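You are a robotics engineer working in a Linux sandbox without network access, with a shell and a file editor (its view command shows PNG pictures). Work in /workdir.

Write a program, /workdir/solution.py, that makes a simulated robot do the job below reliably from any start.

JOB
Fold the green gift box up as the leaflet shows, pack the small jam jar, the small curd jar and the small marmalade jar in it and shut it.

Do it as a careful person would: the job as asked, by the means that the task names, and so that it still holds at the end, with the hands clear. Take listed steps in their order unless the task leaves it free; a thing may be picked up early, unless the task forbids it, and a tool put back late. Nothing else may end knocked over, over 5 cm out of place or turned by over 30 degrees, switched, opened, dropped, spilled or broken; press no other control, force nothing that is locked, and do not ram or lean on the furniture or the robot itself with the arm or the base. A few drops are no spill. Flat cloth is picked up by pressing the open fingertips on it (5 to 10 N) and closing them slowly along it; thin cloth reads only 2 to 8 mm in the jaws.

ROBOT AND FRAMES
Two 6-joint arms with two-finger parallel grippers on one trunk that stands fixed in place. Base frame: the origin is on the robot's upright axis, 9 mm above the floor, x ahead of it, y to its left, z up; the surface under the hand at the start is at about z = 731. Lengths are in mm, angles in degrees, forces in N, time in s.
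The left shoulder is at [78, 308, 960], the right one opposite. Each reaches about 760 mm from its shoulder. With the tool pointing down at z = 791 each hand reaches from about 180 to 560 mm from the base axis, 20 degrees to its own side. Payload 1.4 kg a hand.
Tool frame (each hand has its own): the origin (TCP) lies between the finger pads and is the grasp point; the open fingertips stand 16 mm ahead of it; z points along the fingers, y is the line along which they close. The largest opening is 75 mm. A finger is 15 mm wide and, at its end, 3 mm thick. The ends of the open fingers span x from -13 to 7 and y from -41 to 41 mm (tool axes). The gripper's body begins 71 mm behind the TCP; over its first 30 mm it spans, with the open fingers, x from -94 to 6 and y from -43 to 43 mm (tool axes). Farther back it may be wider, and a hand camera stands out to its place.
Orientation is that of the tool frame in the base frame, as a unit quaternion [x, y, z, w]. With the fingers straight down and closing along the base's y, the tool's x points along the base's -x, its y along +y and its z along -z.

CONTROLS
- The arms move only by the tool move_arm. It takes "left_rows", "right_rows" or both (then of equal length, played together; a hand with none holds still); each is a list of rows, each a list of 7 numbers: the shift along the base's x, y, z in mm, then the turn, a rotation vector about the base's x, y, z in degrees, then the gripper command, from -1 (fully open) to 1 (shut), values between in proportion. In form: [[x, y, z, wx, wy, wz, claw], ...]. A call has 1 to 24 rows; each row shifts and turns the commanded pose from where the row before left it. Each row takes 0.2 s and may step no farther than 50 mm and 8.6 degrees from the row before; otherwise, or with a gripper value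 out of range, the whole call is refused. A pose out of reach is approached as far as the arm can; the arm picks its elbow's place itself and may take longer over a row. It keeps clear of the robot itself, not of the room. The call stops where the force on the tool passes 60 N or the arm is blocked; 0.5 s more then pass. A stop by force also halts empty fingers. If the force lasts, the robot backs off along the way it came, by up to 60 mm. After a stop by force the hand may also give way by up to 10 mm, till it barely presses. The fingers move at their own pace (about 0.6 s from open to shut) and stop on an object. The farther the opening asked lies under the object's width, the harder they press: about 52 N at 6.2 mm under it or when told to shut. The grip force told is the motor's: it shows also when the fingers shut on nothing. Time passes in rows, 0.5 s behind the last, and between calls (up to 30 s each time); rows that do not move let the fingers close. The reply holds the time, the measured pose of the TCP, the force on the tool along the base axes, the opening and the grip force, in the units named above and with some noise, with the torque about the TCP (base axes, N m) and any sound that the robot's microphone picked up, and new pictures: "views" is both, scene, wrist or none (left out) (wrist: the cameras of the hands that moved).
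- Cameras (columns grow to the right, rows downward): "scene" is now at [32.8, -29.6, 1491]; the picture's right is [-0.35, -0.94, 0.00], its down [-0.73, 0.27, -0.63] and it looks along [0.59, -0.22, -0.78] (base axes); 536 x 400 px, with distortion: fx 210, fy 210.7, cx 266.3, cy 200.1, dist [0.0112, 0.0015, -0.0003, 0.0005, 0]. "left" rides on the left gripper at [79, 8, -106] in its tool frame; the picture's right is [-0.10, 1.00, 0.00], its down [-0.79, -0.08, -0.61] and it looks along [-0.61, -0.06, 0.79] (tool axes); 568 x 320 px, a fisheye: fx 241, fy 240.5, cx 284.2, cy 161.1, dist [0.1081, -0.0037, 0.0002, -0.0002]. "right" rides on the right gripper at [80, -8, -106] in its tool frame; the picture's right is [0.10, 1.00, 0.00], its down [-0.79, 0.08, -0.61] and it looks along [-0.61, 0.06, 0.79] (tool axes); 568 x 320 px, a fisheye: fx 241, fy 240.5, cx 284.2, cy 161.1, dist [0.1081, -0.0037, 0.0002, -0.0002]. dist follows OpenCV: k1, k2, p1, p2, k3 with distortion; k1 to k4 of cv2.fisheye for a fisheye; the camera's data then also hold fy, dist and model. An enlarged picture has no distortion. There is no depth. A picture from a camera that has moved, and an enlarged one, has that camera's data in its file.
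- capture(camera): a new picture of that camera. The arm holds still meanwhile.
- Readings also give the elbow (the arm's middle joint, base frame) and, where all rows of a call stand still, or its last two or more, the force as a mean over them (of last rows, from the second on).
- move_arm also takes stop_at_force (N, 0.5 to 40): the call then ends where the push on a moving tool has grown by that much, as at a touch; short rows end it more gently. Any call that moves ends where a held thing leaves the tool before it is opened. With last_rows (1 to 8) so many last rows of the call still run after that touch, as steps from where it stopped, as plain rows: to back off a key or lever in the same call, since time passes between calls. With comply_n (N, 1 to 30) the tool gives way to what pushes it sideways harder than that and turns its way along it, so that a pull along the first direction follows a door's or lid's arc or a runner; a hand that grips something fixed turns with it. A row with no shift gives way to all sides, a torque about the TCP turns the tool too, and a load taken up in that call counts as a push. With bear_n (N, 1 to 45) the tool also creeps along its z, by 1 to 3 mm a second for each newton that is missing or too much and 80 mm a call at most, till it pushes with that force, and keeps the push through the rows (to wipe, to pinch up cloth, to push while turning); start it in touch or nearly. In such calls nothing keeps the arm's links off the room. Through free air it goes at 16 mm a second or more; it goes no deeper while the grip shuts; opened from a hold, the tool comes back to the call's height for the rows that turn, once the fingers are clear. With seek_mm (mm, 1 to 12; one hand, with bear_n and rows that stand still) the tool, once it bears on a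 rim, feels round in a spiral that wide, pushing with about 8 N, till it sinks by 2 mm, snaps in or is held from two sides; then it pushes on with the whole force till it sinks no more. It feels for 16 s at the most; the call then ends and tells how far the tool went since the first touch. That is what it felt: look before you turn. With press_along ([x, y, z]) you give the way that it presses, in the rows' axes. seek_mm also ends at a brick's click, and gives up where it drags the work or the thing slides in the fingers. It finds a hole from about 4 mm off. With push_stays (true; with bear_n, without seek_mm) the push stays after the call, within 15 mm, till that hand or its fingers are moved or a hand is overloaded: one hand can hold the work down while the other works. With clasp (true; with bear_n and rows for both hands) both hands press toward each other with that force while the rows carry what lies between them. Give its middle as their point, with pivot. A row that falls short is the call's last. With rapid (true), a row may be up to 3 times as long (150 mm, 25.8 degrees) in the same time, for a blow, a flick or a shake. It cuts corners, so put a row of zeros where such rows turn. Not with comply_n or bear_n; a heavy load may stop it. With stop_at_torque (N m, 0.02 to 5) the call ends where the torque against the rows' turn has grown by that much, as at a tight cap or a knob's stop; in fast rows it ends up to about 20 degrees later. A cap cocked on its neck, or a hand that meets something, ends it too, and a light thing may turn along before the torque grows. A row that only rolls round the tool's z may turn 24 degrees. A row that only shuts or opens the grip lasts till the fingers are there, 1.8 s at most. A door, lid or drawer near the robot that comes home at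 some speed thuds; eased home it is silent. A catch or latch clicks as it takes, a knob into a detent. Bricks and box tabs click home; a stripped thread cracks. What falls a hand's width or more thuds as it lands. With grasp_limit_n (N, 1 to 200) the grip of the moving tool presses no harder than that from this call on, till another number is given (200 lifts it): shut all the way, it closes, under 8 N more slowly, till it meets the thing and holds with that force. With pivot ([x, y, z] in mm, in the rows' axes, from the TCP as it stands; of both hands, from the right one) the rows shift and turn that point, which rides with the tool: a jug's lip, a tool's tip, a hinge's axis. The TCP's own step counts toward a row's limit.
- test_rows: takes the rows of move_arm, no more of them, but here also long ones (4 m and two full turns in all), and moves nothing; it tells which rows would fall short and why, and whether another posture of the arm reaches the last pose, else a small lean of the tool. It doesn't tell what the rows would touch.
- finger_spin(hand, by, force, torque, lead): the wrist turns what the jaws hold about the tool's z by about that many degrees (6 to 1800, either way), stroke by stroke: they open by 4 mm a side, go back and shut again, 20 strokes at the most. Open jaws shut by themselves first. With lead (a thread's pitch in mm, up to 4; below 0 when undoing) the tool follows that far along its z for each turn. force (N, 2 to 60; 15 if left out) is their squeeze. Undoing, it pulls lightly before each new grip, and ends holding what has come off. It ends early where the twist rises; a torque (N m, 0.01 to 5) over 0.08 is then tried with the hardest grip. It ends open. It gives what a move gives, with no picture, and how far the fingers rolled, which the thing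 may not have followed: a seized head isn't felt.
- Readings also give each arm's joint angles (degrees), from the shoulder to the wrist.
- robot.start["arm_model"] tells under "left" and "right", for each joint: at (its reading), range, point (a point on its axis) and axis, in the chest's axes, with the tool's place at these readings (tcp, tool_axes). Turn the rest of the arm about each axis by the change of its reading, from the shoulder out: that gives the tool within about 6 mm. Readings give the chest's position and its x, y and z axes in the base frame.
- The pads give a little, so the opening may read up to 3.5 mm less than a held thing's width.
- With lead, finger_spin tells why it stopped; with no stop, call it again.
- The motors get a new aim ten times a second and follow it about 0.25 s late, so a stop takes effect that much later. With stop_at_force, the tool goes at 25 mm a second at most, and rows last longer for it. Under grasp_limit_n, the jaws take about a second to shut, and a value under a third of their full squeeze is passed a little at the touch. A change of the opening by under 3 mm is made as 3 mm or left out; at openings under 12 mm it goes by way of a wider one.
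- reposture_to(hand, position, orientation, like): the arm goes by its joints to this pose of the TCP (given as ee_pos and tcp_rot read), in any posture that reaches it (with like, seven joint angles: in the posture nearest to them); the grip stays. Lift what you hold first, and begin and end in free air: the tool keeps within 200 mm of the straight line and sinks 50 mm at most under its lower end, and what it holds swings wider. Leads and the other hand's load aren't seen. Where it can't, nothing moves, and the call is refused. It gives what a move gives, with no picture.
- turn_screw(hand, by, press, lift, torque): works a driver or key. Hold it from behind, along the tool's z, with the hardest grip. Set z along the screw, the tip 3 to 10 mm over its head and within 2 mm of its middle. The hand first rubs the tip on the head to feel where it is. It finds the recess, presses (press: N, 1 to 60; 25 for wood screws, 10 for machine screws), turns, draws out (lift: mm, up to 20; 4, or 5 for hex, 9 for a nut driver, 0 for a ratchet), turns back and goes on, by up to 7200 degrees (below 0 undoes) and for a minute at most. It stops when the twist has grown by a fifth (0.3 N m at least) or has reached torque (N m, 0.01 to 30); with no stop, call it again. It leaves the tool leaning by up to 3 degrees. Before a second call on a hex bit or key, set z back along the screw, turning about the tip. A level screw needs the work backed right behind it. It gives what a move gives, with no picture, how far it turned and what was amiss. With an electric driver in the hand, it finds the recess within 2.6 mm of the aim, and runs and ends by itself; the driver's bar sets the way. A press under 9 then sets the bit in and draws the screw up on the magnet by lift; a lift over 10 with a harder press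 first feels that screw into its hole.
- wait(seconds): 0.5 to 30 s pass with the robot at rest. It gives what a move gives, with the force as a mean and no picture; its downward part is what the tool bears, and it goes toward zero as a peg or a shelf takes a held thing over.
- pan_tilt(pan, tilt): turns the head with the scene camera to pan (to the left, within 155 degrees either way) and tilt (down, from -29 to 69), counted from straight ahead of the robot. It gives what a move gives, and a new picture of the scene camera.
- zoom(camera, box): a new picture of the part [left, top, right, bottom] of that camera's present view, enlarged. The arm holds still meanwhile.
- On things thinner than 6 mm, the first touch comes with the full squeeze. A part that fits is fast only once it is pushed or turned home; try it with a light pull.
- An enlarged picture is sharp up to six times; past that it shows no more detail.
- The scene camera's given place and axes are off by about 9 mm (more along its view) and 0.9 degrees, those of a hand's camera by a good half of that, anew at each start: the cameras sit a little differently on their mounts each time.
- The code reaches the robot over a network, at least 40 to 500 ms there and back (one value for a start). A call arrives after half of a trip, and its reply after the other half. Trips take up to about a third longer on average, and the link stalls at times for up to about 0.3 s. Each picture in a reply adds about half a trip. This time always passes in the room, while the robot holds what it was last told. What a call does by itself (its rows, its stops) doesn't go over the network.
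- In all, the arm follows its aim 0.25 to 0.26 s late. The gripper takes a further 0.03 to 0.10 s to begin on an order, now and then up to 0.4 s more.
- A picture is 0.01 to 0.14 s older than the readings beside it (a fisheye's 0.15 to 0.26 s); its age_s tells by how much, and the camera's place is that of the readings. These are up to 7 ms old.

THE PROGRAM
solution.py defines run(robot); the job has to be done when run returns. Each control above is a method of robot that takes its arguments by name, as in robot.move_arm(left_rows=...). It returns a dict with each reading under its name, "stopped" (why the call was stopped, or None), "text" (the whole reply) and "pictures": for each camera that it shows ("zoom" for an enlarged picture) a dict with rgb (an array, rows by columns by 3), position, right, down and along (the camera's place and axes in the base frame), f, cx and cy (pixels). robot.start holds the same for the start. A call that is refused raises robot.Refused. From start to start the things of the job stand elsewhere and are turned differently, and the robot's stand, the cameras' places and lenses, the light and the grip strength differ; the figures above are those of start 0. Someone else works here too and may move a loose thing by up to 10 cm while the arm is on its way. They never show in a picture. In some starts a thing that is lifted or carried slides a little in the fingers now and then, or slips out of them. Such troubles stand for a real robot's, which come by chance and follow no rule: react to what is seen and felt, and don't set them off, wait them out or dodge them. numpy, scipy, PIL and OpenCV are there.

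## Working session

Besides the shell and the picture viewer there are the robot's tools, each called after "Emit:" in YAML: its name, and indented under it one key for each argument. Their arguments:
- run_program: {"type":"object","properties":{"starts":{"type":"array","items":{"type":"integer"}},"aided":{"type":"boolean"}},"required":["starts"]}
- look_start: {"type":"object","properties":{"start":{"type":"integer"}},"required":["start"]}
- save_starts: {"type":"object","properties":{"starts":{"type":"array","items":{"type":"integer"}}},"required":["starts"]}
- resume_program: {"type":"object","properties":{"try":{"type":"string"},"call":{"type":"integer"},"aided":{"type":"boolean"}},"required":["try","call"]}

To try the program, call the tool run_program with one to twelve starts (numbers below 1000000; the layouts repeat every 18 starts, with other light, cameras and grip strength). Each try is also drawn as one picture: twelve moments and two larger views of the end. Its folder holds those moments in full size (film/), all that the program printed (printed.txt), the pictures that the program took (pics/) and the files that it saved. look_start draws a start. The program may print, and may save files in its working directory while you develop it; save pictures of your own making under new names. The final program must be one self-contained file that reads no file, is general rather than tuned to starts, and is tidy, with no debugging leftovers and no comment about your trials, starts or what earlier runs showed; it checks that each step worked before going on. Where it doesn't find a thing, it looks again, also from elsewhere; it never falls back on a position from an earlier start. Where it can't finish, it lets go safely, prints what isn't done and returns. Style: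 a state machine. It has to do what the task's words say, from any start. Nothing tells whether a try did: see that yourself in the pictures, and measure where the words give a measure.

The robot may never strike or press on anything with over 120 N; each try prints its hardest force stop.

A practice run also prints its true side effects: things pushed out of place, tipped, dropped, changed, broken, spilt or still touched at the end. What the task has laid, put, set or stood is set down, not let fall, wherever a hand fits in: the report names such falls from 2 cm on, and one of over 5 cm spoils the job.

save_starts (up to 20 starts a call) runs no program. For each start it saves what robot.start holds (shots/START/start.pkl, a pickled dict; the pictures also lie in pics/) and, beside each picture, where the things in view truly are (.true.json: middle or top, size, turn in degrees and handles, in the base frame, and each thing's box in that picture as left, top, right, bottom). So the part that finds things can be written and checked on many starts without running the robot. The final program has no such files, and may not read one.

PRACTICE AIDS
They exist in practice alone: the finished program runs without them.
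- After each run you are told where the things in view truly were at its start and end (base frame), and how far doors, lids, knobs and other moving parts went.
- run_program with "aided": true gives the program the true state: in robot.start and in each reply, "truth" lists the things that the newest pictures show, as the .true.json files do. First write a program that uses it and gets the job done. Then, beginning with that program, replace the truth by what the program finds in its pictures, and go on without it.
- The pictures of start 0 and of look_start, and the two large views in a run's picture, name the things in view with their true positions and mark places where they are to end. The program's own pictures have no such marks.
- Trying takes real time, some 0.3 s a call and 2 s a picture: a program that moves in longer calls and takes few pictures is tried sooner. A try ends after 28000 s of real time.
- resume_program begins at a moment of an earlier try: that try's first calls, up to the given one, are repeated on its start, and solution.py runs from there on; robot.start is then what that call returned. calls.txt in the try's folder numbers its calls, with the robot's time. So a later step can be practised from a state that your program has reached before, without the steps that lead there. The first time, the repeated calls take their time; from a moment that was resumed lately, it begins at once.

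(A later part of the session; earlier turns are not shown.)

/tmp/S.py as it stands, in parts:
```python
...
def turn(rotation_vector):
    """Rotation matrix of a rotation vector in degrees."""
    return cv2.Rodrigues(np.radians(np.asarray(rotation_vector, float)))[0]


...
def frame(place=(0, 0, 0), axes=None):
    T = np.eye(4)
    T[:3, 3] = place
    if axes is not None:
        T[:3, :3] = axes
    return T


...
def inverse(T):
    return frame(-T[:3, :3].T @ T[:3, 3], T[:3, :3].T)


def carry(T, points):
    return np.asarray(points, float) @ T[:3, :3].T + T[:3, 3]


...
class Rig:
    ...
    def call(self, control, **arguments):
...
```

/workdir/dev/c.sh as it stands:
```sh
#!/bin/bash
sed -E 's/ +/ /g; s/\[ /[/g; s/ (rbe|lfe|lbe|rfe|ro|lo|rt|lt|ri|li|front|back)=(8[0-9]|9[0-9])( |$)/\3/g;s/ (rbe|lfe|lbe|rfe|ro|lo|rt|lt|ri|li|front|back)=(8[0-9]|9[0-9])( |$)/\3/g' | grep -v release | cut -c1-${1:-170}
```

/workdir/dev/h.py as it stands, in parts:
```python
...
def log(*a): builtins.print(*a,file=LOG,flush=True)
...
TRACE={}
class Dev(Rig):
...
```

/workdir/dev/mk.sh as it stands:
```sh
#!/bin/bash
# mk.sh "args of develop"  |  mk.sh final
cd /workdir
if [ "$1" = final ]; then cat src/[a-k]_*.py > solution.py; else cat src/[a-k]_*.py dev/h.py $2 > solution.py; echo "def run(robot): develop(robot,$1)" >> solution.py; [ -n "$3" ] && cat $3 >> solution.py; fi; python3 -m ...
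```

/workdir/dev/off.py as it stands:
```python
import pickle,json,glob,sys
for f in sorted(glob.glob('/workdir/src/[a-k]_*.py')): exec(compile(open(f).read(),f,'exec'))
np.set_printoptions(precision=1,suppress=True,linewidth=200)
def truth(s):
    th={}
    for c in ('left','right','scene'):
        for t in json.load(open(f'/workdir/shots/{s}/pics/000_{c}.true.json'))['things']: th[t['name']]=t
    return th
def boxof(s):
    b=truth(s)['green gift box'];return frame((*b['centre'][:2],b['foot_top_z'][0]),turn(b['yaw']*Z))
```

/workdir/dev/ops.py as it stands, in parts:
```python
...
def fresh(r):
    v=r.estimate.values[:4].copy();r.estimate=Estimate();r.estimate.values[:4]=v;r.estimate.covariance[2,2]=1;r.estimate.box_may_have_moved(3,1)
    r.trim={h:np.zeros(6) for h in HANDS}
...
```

```bash
cd /workdir && cat src/i_jars.py; sed -n '/STATE .* PACK/,/STATE .* RECOVER/p' runs/122_start49/log.txt | head -48 | tail -26| dev/c.sh 170
```

```text
# ---------------------------------------------------------------- jars

JAR_COUNT, JAR_GRIP = 3, 25
SLOTS = {"left": [(0, 9), (-49, -3), (49, -3)], "right": [(0, 9), (49, -3), (-49, -3)]}
PACKING_ROOM = at_height(both_halves([(130, -90), (170, 110), (110, 220)]), 0)


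def hand_for(point):
    return "left" if point[1] > 0 else "right"


def in_box(rig, jar):
    return np.all(abs(carry(inverse(rig.box), jar.middle)[:2]) < (HALF_X, HALF_Y))


def slot_of(rig, jar):
    return min(SLOTS["left"], key=lambda slot: np.linalg.norm(carry(rig.box, (*slot, 0)) - jar.middle))


def jars_on_table(job):
    """The middles of the jars that stand outside the box. If the hands hide one, they wait elsewhere."""
    rig, table, jars = job.rig, job.table, []

    def with_those_in(picture, camera):
        seen = [jar for jar in find_jars(picture, camera, rig.box[2, 3])
                if table.margin(jar.middle) > 0 and jar.middle[0] < 850]
        job.filled |= {slot_of(rig, jar) for jar in seen if jar.upright and in_box(rig, jar)}
        return distinct(jars + [jar for jar in seen if not in_box(rig, jar)])

    def missing():
        return len(jars) + len(job.filled) < JAR_COUNT

    for waiting in ((), (330, 230, 40)):
        rig.travel({hand: aside(rig, hand, *waiting) for hand in HANDS})
        for along in np.linspace(table.ends[0], table.ends[1] - 500, 3):
            strip = list(itertools.product((0, 520), (along, along + 500), rig.box[2:3, 3]))
            picture = rig.close_up(carry(table.frame, strip))
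            jars = with_those_in(picture, rig.head_camera(picture))
        for hand in HANDS:
            if missing():
                jars = with_those_in(*rig.view(hand))
        if not missing():
            return [jar.middle for jar in jars[:JAR_COUNT - len(job.filled)]]
    raise Trouble("a jar isn't in view")


def grasp_comfort(table, hand, pose, others):
    """How far a hand that is round a jar stays from its limits, the leaflet and the other jars."""
    fingers = carry(pose, list(itertools.product((6, -25), (-42, 42), (0,))) + [(6, 0, -25), (-50, 0, -45)])
    gaps = [np.linalg.norm(fingers - other, axis=1).min() - 30 for other in others]
    corners = carry(pose, HAND_CORNERS)
    return min(comfort(hand, pose), comfort(hand, up(pose, 60)), table.leaflet_gap(corners).min() - 5,
               corners[:, 2].min() - pose[2, 3] + JAR_HEIGHT / 2, *gaps)


def jar_grasp(table, hand, middle, others, destination):
    """The plainest grasp, in the base frame, that is comfortable here and at destination(grasp, middle)."""
    def merit(way):
        pose = leaning(hand, middle + 7 * Z, *way) @ frame((5, 0, 8))
        least = min(grasp_comfort(table, hand, end, others) for end in (pose, destination(pose, middle)))
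        return 10 * min(least, 12) - abs(way[0] - 8) - abs(way[1]) / 6 - 150 * abs(pose[2, 1]), pose

    return max(map(merit, itertools.product(range(-45, 66, 5), range(-90, 91, 15))), key=lambda pair: pair[0])[1]


def sight_jar(rig, hand, middle, others):
    """Where the hand's camera sees the jar near middle. The size that it sees tells the hand's true height."""
    picture, camera = rig.view(hand)
    seen = [jar.middle for jar in find_jars(picture, camera, rig.box[2, 3])
            if np.linalg.norm(jar.middle - middle) < 130 and not in_box(rig, jar)
            and all(np.linalg.norm(jar.middle - other) > 30 for other in others)]
    require(seen, "the jar has gone")
    rough = min(seen, key=lambda point: np.linalg.norm(point - middle))
    exact = ranged(picture, camera, rough)
    if exact is None or abs(exact[2] - rough[2]) > 25:
        return rough
    rig.trim[hand][2] += rough[2] - exact[2]
    return vec(*exact[:2], rough[2])


def take_jar(rig, table, hand, middle, others, destination):
    """Grips the jar that was seen at middle. Returns the hand's pose now and at the destination."""
    for _ in range(4):
        pose = jar_grasp(table, hand, middle, others, destination)
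        rig.travel({hand: Goal(inverse(rig.box) @ up(pose, 60), FULL_OPENING)}, grasp_limit_n=200)
        before, middle = middle, sight_jar(rig, hand, middle, others)
        if np.linalg.norm(middle - before) < 12:
            break
    pose = shifted(pose, *(middle - before))
    rig.go(hand, inverse(rig.box) @ up(pose, 35))
    rig.settle(hand, tolerance=2)
    rig.go(hand, inverse(rig.box) @ pose, speed=80)
    require(abs(rig.lag(hand)[2]) < 8, "the fingers have met something")
    rig.go(hand, Goal(inverse(rig.box) @ pose, 0), grasp_limit_n=JAR_GRIP, rest=5)
    require_jar(rig, hand)
    return inverse(rig.box) @ pose, inverse(rig.box) @ destination(pose, middle)


def holds_jar(rig, hand):
    return rig.opening[hand] == 0 and 34 < rig.width(hand) < 48


def require_jar(rig, hand):
    require(holds_jar(rig, hand), f"the {hand} hand holds no jar")


def set_down(rig, hand, pose, clear, tolerance=20):
    rig.go(hand, Goal(pose, push=-2 * Z), speed=50)
    require_jar(rig, hand)
    require(rig.lag(hand)[2] > -tolerance, "the jar has met something on its way down")
    rig.go(hand, Goal(pose, 53), None, None, up(pose, clear), grasp_limit_n=200)


@contextlib.contextmanager
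def carrying(rig, hand, origin):
    """Whatever goes wrong on the way, a jar that is still held is stood back where it was."""
    try:
        yield
    except Trouble:
        if holds_jar(rig, hand):
            rig.go(hand, *[up(pose, 100 - pose[2, 3]) for pose in (rig.pose(hand), origin)], up(origin, 25))
            set_down(rig, hand, origin, 60)
        raise


def parking_spot(table, room, middle, others):
    spots = at_height(GRID[::4, ::4].reshape(-1, 2), middle[2])
    spots = spots[(table.margin(spots) > 55) & (table.leaflet_gap(spots) > 70) & (spots[:, 0] > 300)]
    spots = [spot for spot in spots if hand_for(spot) == hand_for(middle) and room(spot) > 10
             and all(np.linalg.norm(spot - other) > 100 for other in others)]
    require(spots, "there is no room for a jar")
    return min(spots, key=lambda spot: np.linalg.norm(spot - middle) - 10 * min(room(spot), 35))


def move_jar(rig, table, middle, spot, others):
    hand = hand_for(middle)

    def destination(grasp, middle):
        swing = outward(hand, spot)[0] - outward(hand, middle)[0]
        return about(spot, swing * Z) @ shifted(grasp, *(spot - middle))

    here, there = take_jar(rig, table, hand, middle, others, destination)
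    crossing = any(np.linalg.norm(np.linspace(middle, spot, 20) - other, axis=1).min() < 80 for other in others)
    with carrying(rig, hand, here):
        rig.go(hand, *[up(end, 60 if crossing else 24) for end in (here, there)])
        set_down(rig, hand, there, 60)


def park_jars(job, area, reach):
    """Stands the jars outside an area and within a reach of the shoulders. Returns their middles."""
    def room(middle):
        return min(reach - outward(hand_for(middle), middle)[1], gap_to(area, middle) - 30)

    for _ in range(3 * JAR_COUNT):
        jars = jars_on_table(job)
        if all(room(middle) > 0 for middle in jars):
            return jars
        middle, *others = sorted(jars, key=lambda middle: (room(middle) > 0, -abs(middle[1])))
        move_jar(job.rig, job.table, middle, parking_spot(job.table, room, middle, others), others)
    raise Trouble("a jar is still in the way")


def clear_jars(job):
    park_jars(job, work_area(job.table, job.rig.box, job.plan), 630)


def pack_jar(job, middle, others):
    rig, hand = job.rig, hand_for(middle)
    side, slot = 1 if hand == "right" else -1, next(slot for slot in SLOTS[hand] if slot not in job.filled)

    def destination(grasp, middle):
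        closing = math.degrees(math.atan2(grasp[1, 1], grasp[0, 1]))
        return rig.box @ frame((*slot, BOARD + JAR_HEIGHT / 2), turn((-90 * side - closing) * Z)) @ shifted(grasp, *-middle)

    here, inside = take_jar(rig, job.table, hand, middle, others, destination)
    halfway = frame((220 * side, -10, 115), between(here, inside, 0.6)[:3, :3])
    with carrying(rig, hand, here):
        rig.go(hand, up(here, 60), halfway, up(inside, 85))
        require_jar(rig, hand)
        rig.look(hand)
        rig.go(hand, up(inside, 72), up(inside, 48), speed=80)
        rig.settle(hand, tolerance=2)
        set_down(rig, hand, inside, 90, tolerance=12)
    job.filled.add(slot)
    rig.go(hand, beside(hand))


def pack_jars(job):
    while len(job.filled) < JAR_COUNT:
        jars = park_jars(job, [hull(carry(job.rig.box, PACKING_ROOM))], 520)
        hands = [hand_for(middle) for middle in jars]
        jars.sort(key=lambda middle: (-hands.count(hand_for(middle)), abs(middle[1])))
        if jars:
            pack_jar(job, jars[0], jars[1:])
 352 m take_jar L[-276 187 16] lag[-2 2 2] F[0 0 -1] w74.9
 353 m take_jar L[-276 186 14] lag[-2 3 4] F[0 0 0] w42.6
 354 m pack_jar L[-4 5 101] lag[1 4 5] F[0 -1 2] w42.6
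 355 look pack_jar l #65 92/105 err[-6.5 8.2] 1.1
 356 m pack_jar L[-4 6 63] lag[0 3 6] F[0 0 1] w42.6
 357 m pack_jar L[-4 5 65] lag[0 4 4] F[0 -1 3] w42.6
 358 m pack_jar L[-4 7 67] lag[0 2 3] F[0 0 4] w42.6
 359 m pack_jar L[-3 9 70] lag[-1 0 0] F[0 0 3] w42.6
 360 m set_down L[-8 3 18] lag[4 6 3] F[0 0 -2] w42.6
 361 m set_down L[-6 8 110] lag[2 1 1] F[0 0 2] w52.6
 362 m pack_jar L[-192 -20 139] lag[2 5 1] F[1 1 0] w52.6
 363 m jars_on_table L[-412 -128 237] lag[-1 2 3] F[1 0 4] w52.6 R[466 -142 240] lag[0 0 0] F[0 0 0] w14.1
 367 m take_jar R[415 -65 78] lag[1 0 1] F[0 0 -2] w74.7
 369 m take_jar R[416 -66 54] lag[0 0 -1] F[0 1 -3] w74.7
 370 m take_jar R[416 -66 20] lag[0 0 -2] F[0 1 -4] w74.7
 371 m take_jar R[415 -67 19] lag[1 1 0] F[0 0 -3] w42.8
 372 m pack_jar R[54 -5 105] lag[-2 2 1] F[0 0 0] w42.6
 373 look pack_jar r #66 197/240 err[-7.2 8.3] 1.0
 374 m pack_jar R[55 -6 68] lag[-3 3 1] F[0 0 -1] w42.6
 375 m pack_jar R[54 -5 66] lag[-1 2 4] F[0 0 0] w42.6
 376 m pack_jar R[53 -2 67] lag[0 -1 2] F[0 0 1] w42.6
 377 m pack_jar R[52 -3 68] lag[1 0 1] F[0 0 2] w42.6
 378 m set_down R[54 -8 21] lag[-1 5 1] F[0 0 -3] w42.6
 379 m set_down R[51 -3 111] lag[1 0 0] F[0 0 1] w53.6
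 380 m pack_jar R[190 -15 142] lag[0 0 -2] F[-1 1 -1] w53.6
 381 m jars_on_table L[-412 -130 238] lag[-1 4 2] F[1 0 2] w52.6 R[468 -141 241] lag[-1 1 -1] F[0 0 2] w53.6
```

```bash
cd /workdir && grep -E 'STATE.*(PACK|WINGS)' runs/122_start49/log.txt | sed -E 's/ [a-z]+=[-0-9]+//g'; sed -n '/STATE .* LID/,$p' runs/122_start49/log.txt | head -52 | dev/c.sh 170
```

```text
STATE 323 PACK box 390 21 -90 jam[570, 295, 762] cur[522, 411, 762] mar[332, -396, 762]
STATE 344 PACK box 390 21 -90 jam[578, 300, 762] cur[522, 411, 762] mar[332, -396, 762]
STATE 399 WINGS box 390 20 -90 jam[398, -2, 765] cur[384, 69, 765] mar[382, -42, 765]
STATE 423 LID box 391 20 -90 rw=54 lw=53 lo=90 flap=67 lid=-18
 424 m lower_lid L[-191 -14 143] lag[1 -1 -3] F[1 1 -1] w0.0 R[191 -16 140] lag[-1 1 0] F[0 0 0] w36.1
 425 m pinch_front R[45 -53 84] lag[0 0 0] F[-1 0 -2] w36.1
 426 look pinch_front r #75 170/209 err[-8.1 7.8] 0.2 front=90/90
 427 m pinch_front R[44 -50 41] lag[1 -2 -2] F[-1 0 -2] w36.1
 428 m pinch_front R[44 -51 41] lag[1 -1 -1] F[-1 0 -2] w2.7
 429 m hold_front R[45 -55 38] lag[0 3 2] F[1 1 -13] w2.7
 430 m lower_lid L[-165 64 128] lag[1 0 -1] F[1 1 0] w46.0
 431 look lower_lid l #76 133/148 err[-9. 7.8] 1.2 lid=-18/-19 lw=53/53
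 432 m lower_lid L[-53 44 125] lag[1 -3 3] F[1 -1 -2] w25.1
 433 m let_go R[43 -54 41] lag[3 -1 -3] F[0 0 -1] w29.6
 434 m let_go R[66 -54 127] lag[3 0 0] F[1 0 2] w29.6
 436 m lower_lid R[164 44 129] lag[0 -1 -2] F[-1 1 0] w44.6
 437 look lower_lid r #77 154/172 err[-9. 8.8] 1.2 lid=-4/-5 rw=53/54
 438 m lower_lid R[53 44 127] lag[-1 -3 0] F[-2 -1 -2] w23.8
 439 m lower_lid L[-54 -5 84] lag[2 -1 7] F[2 0 -2] w25.1 R[51 -8 87] lag[0 2 5] F[0 -1 -1] w23.6
 440 m lower_lid L[-190 -13 141] lag[0 -2 -1] F[-1 0 1] w46.2
 441 look lower_lid l #78 154/185 err[-9.4 6.6] 0.7 lid=52/52 lw=88/88
 442 m press L[-87 -6 81] lag[-1 2 -1] F[1 0 -2] w0.0
 443 look press l #79 145/193 err[-9.3 6.4] 0.8
 444 m press L[-89 -9 65] lag[1 5 1] F[2 1 -4] w0.0
 445 m press L[-93 -8 61] lag[5 4 5] F[2 0 -17] w0.0
 446 m lower_lid R[87 2 75] lag[2 -14 -12] F[-3 0 -8] w70.5
 447 m lower_lid R[189 -17 140] lag[1 2 0] F[0 0 0] w70.3
 448 look lower_lid r #80 218/253 err[-7.7 10.2] 0.8 lid=25/26 flap=67/66 rw=87/86
 449 m lift_off L[-87 -10 81] lag[-1 0 0] F[-1 0 1] w0.0
 450 m lift_off L[-88 -11 121] lag[0 0 1] F[-1 0 1] w0.0
!! Trying to lower the lid with its wings inside: the lid doesn't stay down with its wings inside.
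STATE 458 RECOVER box 386 23 -91 flap=66 lw=87 lid=25 rw=86 ro=90
 459 m search_box L[-405 -131 239] lag[-2 2 1] F[0 0 1] w14.1 R[474 -128 241] lag[0 1 -1] F[1 0 -1] w75.0
 461 look search_box s #81 251/288 err[-7.6 7.6] 1.0 lid=24 lw=89/87 rw=86/86
STATE 461 LID box 386 23 -91 lw=87 flap=66 rw=86
 462 m lower_lid L[-191 -18 138] lag[1 3 2] F[1 0 -1] w14.1 R[190 -15 141] lag[0 0 -1] F[-1 1 -3] w75.0
 463 m pinch_front R[46 -52 84] lag[-1 0 1] F[-1 0 -1] w35.7
 464 look pinch_front r #87 82/105 err[-13. 6.9] 1.0 front=91/90
 465 m pinch_front R[33 -43 57] lag[12 -8 -18] F[-3 1 -8] w35.5
 466 m pinch_front R[37 -44 48] lag[8 -7 -9] F[-1 0 -4] w0.0
!! Trying to lower the lid with its wings inside: the right hand has missed the card.
```

```bash
cd /workdir && sed -n '/STATE .* PACK/,/STATE .* WINGS/p' runs/122_start49/log.txt | head -26 | dev/c.sh 150; cat dev/lv.py | cut -c1-200; python3 dev/lv.py 122_start49 65 66 67; sed -n '/^def find_jars/,$p' src/d_table.py
```

```text
STATE 323 PACK box 390 21 -90 rfe=89 lid=-33 jam[570, 295, 762] cur[522, 411, 762] mar[332, -396, 762]
 324 m jars_on_table L[-414 -119 238] lag[-1 -2 2] F[0 0 3] w29.4 R[464 -142 239] lag[1 -2 1] F[-1 0 1] w0.0
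 328 m take_jar L[-272 181 81] lag[-1 -3 -3] F[0 1 -1] w74.9
 330 m take_jar L[-272 183 52] lag[0 0 2] F[0 1 -1] w74.9
 331 m take_jar L[-274 180 18] lag[1 3 0] F[0 0 -1] w74.9
 332 m take_jar L[-272 179 14] lag[-1 4 4] F[0 0 0] w42.6
 ! 333 stopped in row 6 (left hand): the held thing left the tool; the commanded pose is now the measured one
 334 m pack_jar L[-3 9 106] lag[-1 0 0] F[0 0 0] w0.0
!! Trying to pack the jars: the left hand holds no jar.
STATE 341 RECOVER box 390 21 -90 flap=17 lid=-33 front=90
 342 m search_box L[-416 -121 240] lag[1 1 0] F[0 0 0] w14.1 R[466 -141 237] lag[-1 -3 3] F[-1 0 1] w14.1
 344 look search_box s #64 427/440 err[-6. 8.3] 1.1
STATE 344 TURN box 390 21 -90 li=85
STATE 344 PACK box 390 21 -90 li=85 jam[578, 300, 762] cur[522, 411, 762] mar[332, -396, 762]
 345 m jars_on_table L[-414 -128 240] lag[1 1 0] F[0 0 0] w14.1 R[466 -141 238] lag[0 -1 2] F[-1 0 1] w14.1
 349 m take_jar L[-278 188 81] lag[0 -5 -3] F[0 1 -1] w74.9
 351 m take_jar L[-278 189 55] lag[-1 0 -2] F[0 0 -1] w74.9
 352 m take_jar L[-276 187 16] lag[-2 2 2] F[0 0 -1] w74.9
# usage: lv.py run i j ... : overlays of looks (red: before, yellow: after)
exec(open('/workdir/dev/off.py').read())
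def getpic(L):
    p=Picture.__new__(Picture);p.__dict__.update(L['pic']);p.rgb=p.rgb.astype(np.float32);return p
def after(L,change=None):
    c=L['out'][0] if change is None else change
    return nudged(L['camera'],c),{**L['folds'],**{n:L['folds'][n]+d for n,d in zip(L['free'],c[6:])}}
def draw(p,*states,S=2):
    im=cv2.resize(np.clip(p.rgb,0,255).astype(np.uint8),None,fx=S,fy=S,interpolation=cv2.INTER_CUBIC)
    for (cam,folds),col in zip(states,((255,0,0),(255,255,0))):
        for x,y in green_outline(p,cam,folds)[:,4:6]: cv2.circle(im,(int((x+.5)*S),int((y+.5)*S)),1,col,-1)
    return im
if __name__=='__main__':
    Ls=pickle.load(open(glob.glob(f'/workdir/runs/{sys.argv[1]}*/looks.pkl')[0],'rb'))
    ims=[draw(getpic(Ls[int(i)]),(Ls[int(i)]['camera'],Ls[int(i)]['folds']),after(Ls[int(i)])) for i in sys.argv[2:]]
    im=np.concatenate(ims,0)
    cv2.imwrite('/workdir/view/lv.png',im[...,::-1])
def find_jars(picture, camera, height):
    """The red, orange and yellow jars that stand at a height."""
    hue, saturation, value = cv2.split(cv2.cvtColor(cv2.GaussianBlur(picture.rgb, (3, 3), 0), cv2.COLOR_RGB2HSV))
    jars = []
    for tint, least in itertools.product(range(-12, 61, 8), (0.2, 0.33, 0.46)):
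        mask = (abs(wrap(hue - tint)) < 13) & (saturation > least) & (saturation * value > 16)
        contours, tree = cv2.findContours(mask.astype(np.uint8), cv2.RETR_CCOMP, cv2.CHAIN_APPROX_NONE)
        large = [(index, contour) for index, contour in enumerate(contours) if cv2.contourArea(contour) > 60]
        for index, patch in large:
            if tree[0, index, 3] < 0:
                holes = [hole for number, hole in large if tree[0, number, 3] == index]
                tone = float(np.median(wrap(hue[patch[:, 0, 1], patch[:, 0, 0]])))
                jars.append(jar_of_patch(picture, camera, height, patch, holes, tone))
    return distinct([jar for jar in jars if jar.fit > (0.25 if jar.upright else 0.55)])


def ranged(picture, camera, middle):
    """Where a jar that is taken to be at middle is, by the size of the label on its lid; None without one."""
    spokes, steps = vec(*[(cos(angle), sin(angle), 0) for angle in range(0, 360, 10)]), np.arange(9, 20, 0.3)
    eye, top = camera[:3, 3], middle + JAR_HEIGHT / 2 * Z
    for _ in range(3):
        pixels = picture.project(carry(inverse(camera), top + np.kron(spokes, steps[:, None])))
        red, _, blue = picture.colours(pixels).T
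        radii, _ = steepest_rise((red - 1.3 * blue).reshape(len(spokes), -1), steps)
        rim = (top + spokes * radii[:, None])[:, :2]
        for count in (36, 30, 26, 26):
            centre, radii = circle_through(rim[:count])
            rim = rim[np.argsort(abs(np.linalg.norm(rim - centre, axis=1) - np.median(radii)))]
        top = eye + (vec(*centre, top[2]) - eye) * LABEL_RADIUS / radii.mean()
    return top - JAR_HEIGHT / 2 * Z if radii.std() < 0.5 else None


def distinct(jars):
    """The best sighting of each jar, best first."""
    kept = []
    for jar in sorted(jars, key=lambda jar: -jar.fit - jar.upright):
        if all(np.linalg.norm(jar.middle - other.middle) > 35 for other in kept):
            kept.append(jar)
    return kept
```

View /workdir/view/lv.png

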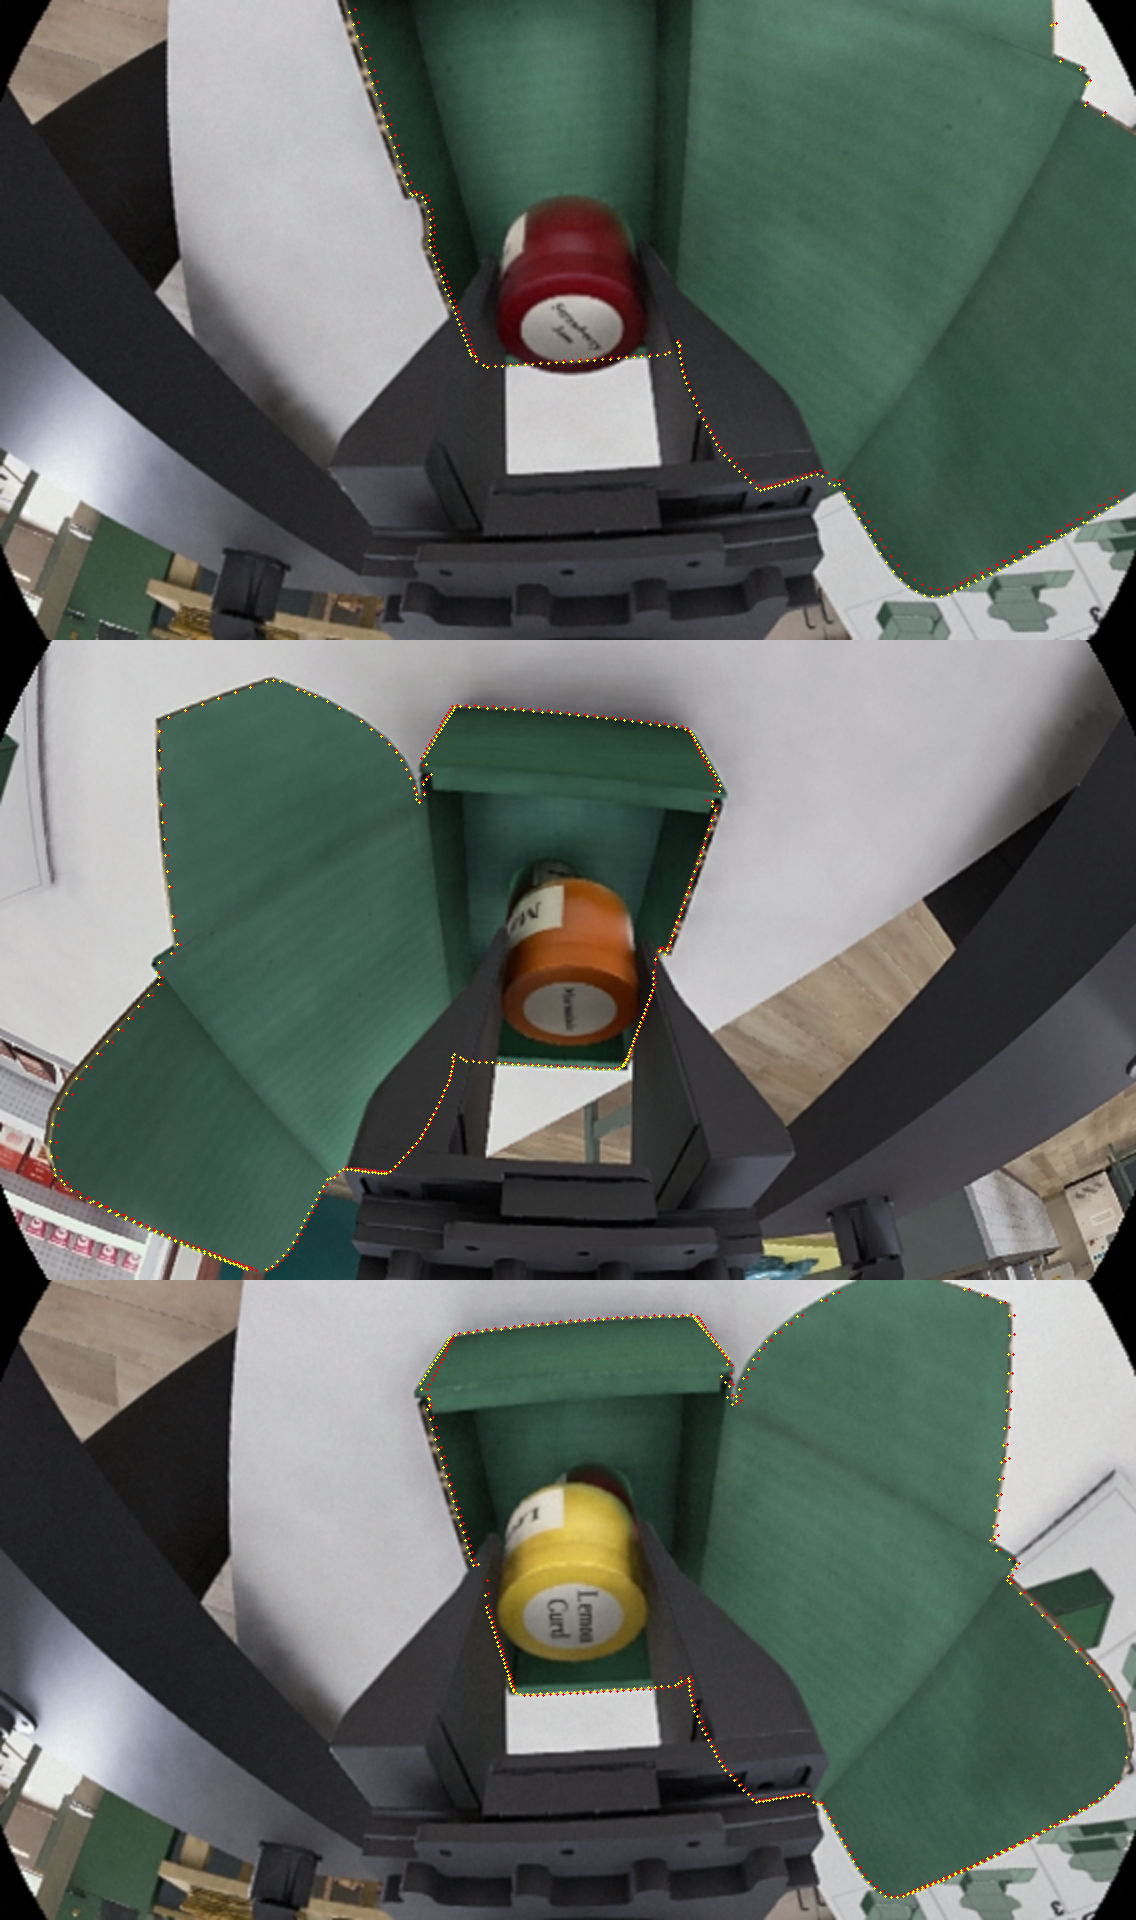

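```bash
cd /workdir && cat > dev/xj.py <<'E'

_take=Dev.take
def take(s,r):
    _take(s,r);b=s.T.get('')
    if r.get('truth') and b:
        B=inverse(frame((*b['centre'][:2],b['centre'][2]-1.5),turn(b['yaw']*Z)))
        j=[f"{k[6:9]}{carry(B,t['centre']).round().astype(int)}{t['tilt'] or ''}" for k,t in s.fresh.items() if 'jar' in k and abs(carry(B,t['centre'])[0])<120]
        if j and j!=getattr(s,'lastj',0): log('     J',s.n,*j);s.lastj=j
Dev.take=take
TRACE.update(set_down='scene')
Dev.tr=lambda s,cam:s.call('capture',camera=cam)
E
dev/mk.sh "resume=('122_start49',344),until='WINGS',most=2" dev/xj.py
```

```text
(no output)
```

Emit:
resume_program:
  try: "122_start49"
  call: 344
  aided: true

```text
start 49: the program ran to its end; ended at 733 s after 62 calls; force stops 0; side effects: none; picture: runs/126_start49/film.png
truly, at the start (base frame, mm): green gift box middle [363.0, 27.0, 743.0], turned -177.0 degrees; small jam jar middle [570.0, 295.0, 762.0], turned 24.0 degrees; green gift box inside top [363.0, 23.0, 745.0], turned -177.0 degrees; small curd jar middle [475.0, 206.0, 762.0], turned -15.0 degrees; small marmalade jar middle [351.0, -322.0, 762.0], turned -1.0 degrees; green gift box right back ear middle [254.0, -60.0, 743.0], turned to 0.0 degrees (shut 90.0, open 0.0); green gift box right lid wing middle [266.0, -142.0, 743.0], turned to 0.0 degrees (shut 90.0, open 0.0); green gift box back wall middle [367.0, -56.0, 743.0], turned to -0.0 degrees (shut 90.0, open 0.0); green gift box lid middle [371.0, -137.0, 743.0], turned to -0.0 degrees (shut 90.0, open 0.0); green gift box right outer wall middle [238.0, 21.0, 743.0], turned to -0.0 degrees (shut 90.0, open 0.0); green gift box right wall top middle [203.0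, 20.0, 743.0], turned to -0.0 degrees (shut 90.0, open 0.0); green gift box right inner wall middle [169.0, 18.0, 743.0], turned to -0.0 degrees (shut 90.0, open 0.0); green gift box tuck flap middle [374.0, -215.0, 743.0], turned to -0.0 degrees (shut 90.0, open 0.0); green gift box right front ear middle [247.0, 103.0, 743.0], turned to -0.0 degrees (shut 90.0, open 0.0); green gift box left lid wing middle [476.0, -132.0, 743.0], turned to 0.0 degrees (shut 90.0, open 0.0); green gift box left back ear middle [479.0, -49.0, 743.0], turned to 0.0 degrees (shut 90.0, open 0.0)
truly, at the end (base frame, mm): green gift box middle [391.0, 22.0, 743.0], turned -90.0 degrees; small jam jar middle [400.0, 22.0, 765.0], turned -61.0 degrees; green gift box inside top [395.0, 22.0, 745.0], turned -90.0 degrees; small curd jar middle [383.0, 70.0, 765.0], turned -93.0 degrees; small marmalade jar middle [384.0, -27.0, 765.0], turned 95.0 degrees; green gift box left wall top middle [391.0, 112.0, 806.0], turned to 94.3 degrees (shut 90.0, open 0.0); green gift box left lid wing middle [471.0, 127.0, 848.0], turned to 0.0 degrees (shut 90.0, open 0.0); green gift box left outer wall middle [391.0, 115.0, 775.0], turned to 89.6 degrees (shut 90.0, open 0.0); green gift box left inner wall middle [391.0, 108.0, 775.0], turned to 85.0 degrees (shut 90.0, open 0.0); green gift box lid middle [471.0, 22.0, 848.0], turned to -32.9 degrees (shut 90.0, open 0.0); green gift box front wall middle [339.0, 22.0, 774.0], turned to 89.6 degrees (shut 90.0, open 0.0); green gift box tuck flap middle [506.0, 22.0, 916.0], turned to 17.4 degrees (shut 90.0, open 0.0); green gift box back wall middle [443.0, 22.0, 775.0], turned to 89.3 degrees (shut 90.0, open 0.0); green gift box right wall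 top middle [391.0, -69.0, 806.0], turned to 93.7 degrees (shut 90.0, open 0.0); green gift box right inner wall middle [391.0, -65.0, 775.0], turned to 85.7 degrees (shut 90.0, open 0.0); green gift box right outer wall middle [391.0, -72.0, 775.0], turned to 89.6 degrees (shut 90.0, open 0.0)
truly, parts that move: green gift box right back ear turns from 90 (shut) to 0 (open) degrees: 0 at the start, -55.8 to 168.8 on the way, 89.4 at the end; green gift box right lid wing turns from 90 (shut) to 0 (open) degrees: 0 at the start, 0 to 0.1 on the way, 0.1 at the end; green gift box back wall turns from 90 (shut) to 0 (open) degrees: -0 at the start, -0 to 155.1 on the way, 89.3 at the end; green gift box lid turns from 90 (shut) to 0 (open) degrees: -0 at the start, -65.1 to 10.9 on the way, -32.9 at the end; green gift box right outer wall turns from 90 (shut) to 0 (open) degrees: -0 at the start, -0 to 90.4 on the way, 89.6 at the end; green gift box right wall top turns from 90 (shut) to 0 (open) degrees: -0 at the start, -0 to 97 on the way, 93.7 at the end; green gift box right inner wall turns from 90 (shut) to 0 (open) degrees: -0 at the start, -0 to 111.4 on the way, 85.7 at the end; green gift box tuck flap turns from 90 (shut) to 0 (open) degrees: -0 at the start, -0 to 39.7 on the way, 17.4 at the end
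```

```bash
cd /workdir && grep -E ' J |set_down|!|STATE' runs/126*/log.txt | dev/c.sh 130;  sed -n '/ 381 m/,/STATE .* WINGS/p' runs/122_start49/log.txt | dev/c.sh 100
```

```text
STATE 344 PACK box 390 21 -90 li=85 jam[578, 300, 762] cur[522, 411, 762] mar[332, -396, 762]
 J 358 jam[-1 6 104]1
 J 360 jam[0 7 68]1
 J 361 jam[1 9 68]1
 J 362 jam[2 11 72]
 J 363 jam[-1 9 24]
 363 m set_down L[-5 7 21] lag[1 2 0] F[0 1 -4] w42.6
 J 365 jam[0 9 24]
 365 m set_down L[-7 8 109] lag[3 1 2] F[0 0 2] w53.6
 J 378 jam[0 9 24] mar[46 -1 108]5
 J 380 jam[0 9 24] mar[46 -4 72]5
 J 381 jam[0 9 24] mar[47 -5 68]5
 J 382 jam[0 9 24] mar[44 -2 74]5
 J 383 jam[0 9 24] mar[49 -7 24]4
 383 m set_down R[56 -9 18] lag[-3 6 3] F[0 0 -2] w42.6
 J 385 jam[0 9 24] mar[49 -7 24]
 385 m set_down R[52 0 109] lag[0 -3 2] F[0 0 2] w53.4
 J 397 jam[0 9 24] cur[-47 -4 110] mar[49 -7 24]
 J 398 jam[0 9 24] cur[-47 -3 110] mar[49 -7 24]
 J 399 jam[0 9 24] cur[-48 -5 74] mar[49 -7 24]
 J 400 jam[0 9 24] cur[-48 -6 74] mar[49 -7 24]
 J 401 jam[0 9 24] cur[-45 -3 76] mar[49 -7 24]
 J 402 jam[0 9 24] cur[-48 -7 24]1 mar[49 -7 24]
 402 m set_down L[-54 -7 14] lag[2 4 7] F[0 0 0] w42.6
 J 404 jam[0 9 24] cur[-48 -8 24] mar[49 -7 24]
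 404 m set_down L[-53 -3 109] lag[0 0 2] F[0 0 3] w53.6
STATE 406 WINGS box 391 22 -90 lid=-33 flap=17 ro=90 jam[400, 22, 765] cur[383, 70, 765] mar[384, -27, 765]
 381 m jars_on_table L[-412 -130 238] lag[-1 4 2] F[1 0 2] w52.6 R[468 -141 241] lag[-1 1 -1] F[0 0 
 385 m take_jar L[-390 127 79] lag[1 0 -1] F[0 0 -1] w75.0
 387 m take_jar L[-388 123 52] lag[0 3 1] F[0 0 -1] w75.0
 388 m take_jar L[-389 126 52] lag[1 1 1] F[0 0 -1] w75.0
 389 m take_jar L[-387 124 19] lag[-1 2 0] F[0 0 -1] w75.0
 390 m take_jar L[-386 123 16] lag[-2 4 2] F[0 0 -1] w42.4
 391 m pack_jar L[-56 -7 105] lag[3 4 2] F[0 0 0] w42.4
 392 look pack_jar l #67 204/231 err[-7.9 8.2] 1.0
 393 m pack_jar L[-53 -6 65] lag[1 3 4] F[0 0 1] w42.4
 394 m pack_jar L[-54 -5 67] lag[1 2 2] F[0 0 1] w42.4
 395 m pack_jar L[-53 -5 67] lag[1 2 2] F[0 0 2] w42.4
 396 m pack_jar L[-52 -3 69] lag[0 0 1] F[0 0 3] w42.4
 397 m set_down L[-55 -7 18] lag[3 4 3] F[0 0 -2] w42.4
 398 m set_down L[-52 -3 110] lag[-1 0 1] F[0 0 2] w53.4
 399 m pack_jar L[-188 -15 139] lag[-2 0 1] F[0 0 1] w53.4
STATE 399 WINGS box 390 20 -90 lid=-33 flap=17 ro=90 jam[398, -2, 765] cur[384, 69, 765] mar[382, -4
```

```bash
cd /workdir && sed -n '1,/^# -----.* the box/p' src/a_geom.py | grep -v '^$' | head -110; grep -v '^$' src/b_cam.py | sed -n 1,100p; grep -n 'LABEL_RADIUS\|JAR_RADIUS' src/d_table.py | head -3; cat dev/off.py
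```

```text
import contextlib
import copy
import itertools
import math
import operator
import re
import time
from collections import Counter
from enum import Enum
from typing import Callable, NamedTuple
import cv2
import numpy as np
from scipy.spatial.transform import Rotation
X, Y, Z = np.eye(3)
HANDS = ("left", "right")
OTHER = {"left": "right", "right": "left"}
class Trouble(Exception):
    """A step didn't go as planned."""
def require(condition, complaint):
    if not condition:
        raise Trouble(complaint)
# ---------------------------------------------------------------- frames
def vec(*values):
    return np.array(values, float)
def unit(v):
    return np.asarray(v, float) / np.linalg.norm(v)
def sin(deg):
    return math.sin(math.radians(deg))
def cos(deg):
    return math.cos(math.radians(deg))
def wrap(deg):
    return (deg + 180.0) % 360.0 - 180.0
def turn(rotation_vector):
    """Rotation matrix of a rotation vector in degrees."""
    return cv2.Rodrigues(np.radians(np.asarray(rotation_vector, float)))[0]
def turn_of(matrix):
    """Rotation vector, in degrees, of a rotation matrix."""
    return np.degrees(Rotation.from_matrix(matrix).as_rotvec())
def frame(place=(0, 0, 0), axes=None):
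    T = np.eye(4)
    T[:3, 3] = place
    if axes is not None:
        T[:3, :3] = axes
    return T
def about(point, rotation_vector):
    """The motion that turns space about an axis through the point."""
    R = turn(rotation_vector)
    return frame(point - R @ point, R)
def inverse(T):
    return frame(-T[:3, :3].T @ T[:3, 3], T[:3, :3].T)
def carry(T, points):
    return np.asarray(points, float) @ T[:3, :3].T + T[:3, 3]
def heading(T):
    return math.degrees(math.atan2(T[1, 0], T[0, 0]))
def shifted(pose, *shift):
    return frame(shift) @ pose
def up(pose, height):
    return shifted(pose, 0, 0, height)
def backed(pose, distance):
    """The pose drawn back along its own z."""
    return pose @ frame(-distance * Z)
def nudged(pose, change):
    """The pose shifted by change[:3] and turned about its own origin by change[3:]."""
    return frame(pose[:3, 3] + change[:3], turn(change[3:6]) @ pose[:3, :3])
def difference(pose, other):
    """The change that nudges other to pose."""
    return np.r_[pose[:3, 3] - other[:3, 3], turn_of(pose[:3, :3] @ other[:3, :3].T)]
def between(a, b, share):
    return nudged(a, share * difference(b, a))
# ---------------------------------------------------------------- the box
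# ---------------------------------------------------------------- pictures
CARD_GREEN = 0.12  # the box's greenness until it has been measured
class Picture:
    """A picture with its lens; pose is the camera's frame as the robot reads it.
    gains take out the camera's colour cast, card is the greenness of the box.
    """
    def __init__(self, data, gains=1.0, card=CARD_GREEN):
        self.card = card
        self.rgb = (np.asarray(data["rgb"]) * gains).astype(np.float32)
        self.height, self.width = self.rgb.shape[:2]
        axes = np.column_stack([data["right"], data["down"], data["along"]])
        self.pose = frame(data["position"], Rotation.from_matrix(axes).as_matrix())
        self.focal = vec(data["f"], data.get("fy", data["f"]))
        self.centre = vec(data["cx"], data["cy"])
        self.model = data.get("model")
        self.dist = np.asarray(data.get("dist", np.zeros(5)), float)
    def project(self, points):
        """Pixels of points given in the camera's frame."""
        x, y, z = np.asarray(points, float).T
        k = self.dist
        if self.model == "fisheye":
            radius = np.hypot(x, y) + 1e-9
            angle = np.minimum(np.arctan2(radius, z), 1.75)
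            a2 = angle * angle
            scale = angle * (1 + a2 * (k[0] + a2 * (k[1] + a2 * (k[2] + a2 * k[3])))) / radius
            x, y = x * scale, y * scale
        else:
            z = np.maximum(z, 1.0)
            x, y = np.clip(x / z, -4, 4), np.clip(y / z, -4, 4)
            r2 = x * x + y * y
            scale = 1 + r2 * (k[0] + r2 * (k[1] + r2 * k[4]))
            x, y = (x * scale + 2 * k[2] * x * y + k[3] * (r2 + 2 * x * x),
                    y * scale + 2 * k[3] * x * y + k[2] * (r2 + 2 * y * y))
        return np.stack([x, y], -1) * self.focal + self.centre
    def rays(self, pixels):
        """Unit directions, in the camera's frame, of the pixels."""
        pixels = np.asarray(pixels, float).reshape(-1, 1, 2)
        K = np.array([[self.focal[0], 0, self.centre[0]], [0, self.focal[1], self.centre[1]], [0, 0, 1]])
        undo = cv2.fisheye.undistortPoints if self.model == "fisheye" else cv2.undistortPoints
        rays = at_height(undo(pixels, K, self.dist)[:, 0], 1.0)
        return rays / np.linalg.norm(rays, axis=1, keepdims=True)
    def holds(self, pixels, margin):
        inside = np.all((pixels > margin) & (pixels < vec(self.width, self.height) - 1 - margin), -1)
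        if self.model == "fisheye":
            inside &= np.linalg.norm((pixels - self.centre) / self.focal, axis=-1) < 1.2
        return inside
    def colours(self, pixels):
        return sample(self.rgb, pixels)
    def is_card(self, rgb):
        return greenness(rgb) > 0.6 * self.card
def sample(image, pixels):
    """Values of the image at an array of pixels whose last axis is (column, row)."""
    pixels = np.asarray(pixels, np.float32)
    if pixels.ndim == 2:
        return sample(image, pixels[:, None])[:, 0]
    return cv2.remap(image, pixels[..., 0], pixels[..., 1], cv2.INTER_LINEAR, borderMode=cv2.BORDER_REPLICATE)
def greenness(rgb):
    """Well above 0 on the card, about 0 on anything grey."""
    r, g, b = np.moveaxis(rgb, -1, 0)
    return (g - 0.75 * r - 0.25 * b) / (g + r + 20.0)
def steepest_rise(profiles, offsets, allowed=True):
    """Where each row of profiles rises most, to a fraction of a step, and by how much."""
    rise = np.zeros_like(profiles)
    rise[:, 2:-2] = profiles[:, 4:] + profiles[:, 3:-1] - profiles[:, 1:-3] - profiles[:, :-4]
    best = np.clip(np.argmax(rise * allowed, 1), 1, len(offsets) - 2)
    rows = np.arange(len(profiles))
    before, peak, after = rise[rows, best - 1], rise[rows, best], rise[rows, best + 1]
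    shift = np.clip(0.5 * (after - before) / np.maximum(2 * peak - before - after, 1e-6), -1, 1)
    strength = (rise * allowed)[rows, best]
    return offsets[best] + shift * (offsets[1] - offsets[0]), strength
def solve(residuals, values, spread, tolerance, rounds=3):
    """Robust least squares; spread is how far each value is expected to lie from zero."""
    values = np.array(values, float)
    for _ in range(rounds):
        error = residuals(values)
        jacobian = np.column_stack([(residuals(values + 1e-2 * step) - error) / 1e-2
                                    for step in np.eye(len(values))])
        change = np.zeros(len(values))
        for _ in range(4):
            weight = 1 / (1 + ((error + jacobian @ change) / tolerance) ** 2) / tolerance ** 2
            information = jacobian.T @ (jacobian * weight[:, None]) + np.diag(1 / spread ** 2)
            change = -np.linalg.solve(information, jacobian.T @ (weight * error) + values / spread ** 2)
        values += change
    return values, np.linalg.inv(information)
9:JAR_RADIUS, JAR_HEIGHT, LABEL_RADIUS = 21.5, 40.0, 14.5
133:    ring = [(JAR_RADIUS * cos(angle), JAR_RADIUS * sin(angle)) for angle in range(0, 360, 15)]
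150:        if abs(radii.mean() - LABEL_RADIUS) < 3.5 and radii.std() < 1.2:
import pickle,json,glob,sys
for f in sorted(glob.glob('/workdir/src/[a-k]_*.py')): exec(compile(open(f).read(),f,'exec'))
np.set_printoptions(precision=1,suppress=True,linewidth=200)
def truth(s):
    th={}
    for c in ('left','right','scene'):
        for t in json.load(open(f'/workdir/shots/{s}/pics/000_{c}.true.json'))['things']: th[t['name']]=t
    return th
def boxof(s):
    b=truth(s)['green gift box'];return frame((*b['centre'][:2],b['foot_top_z'][0]),turn(b['yaw']*Z))
```

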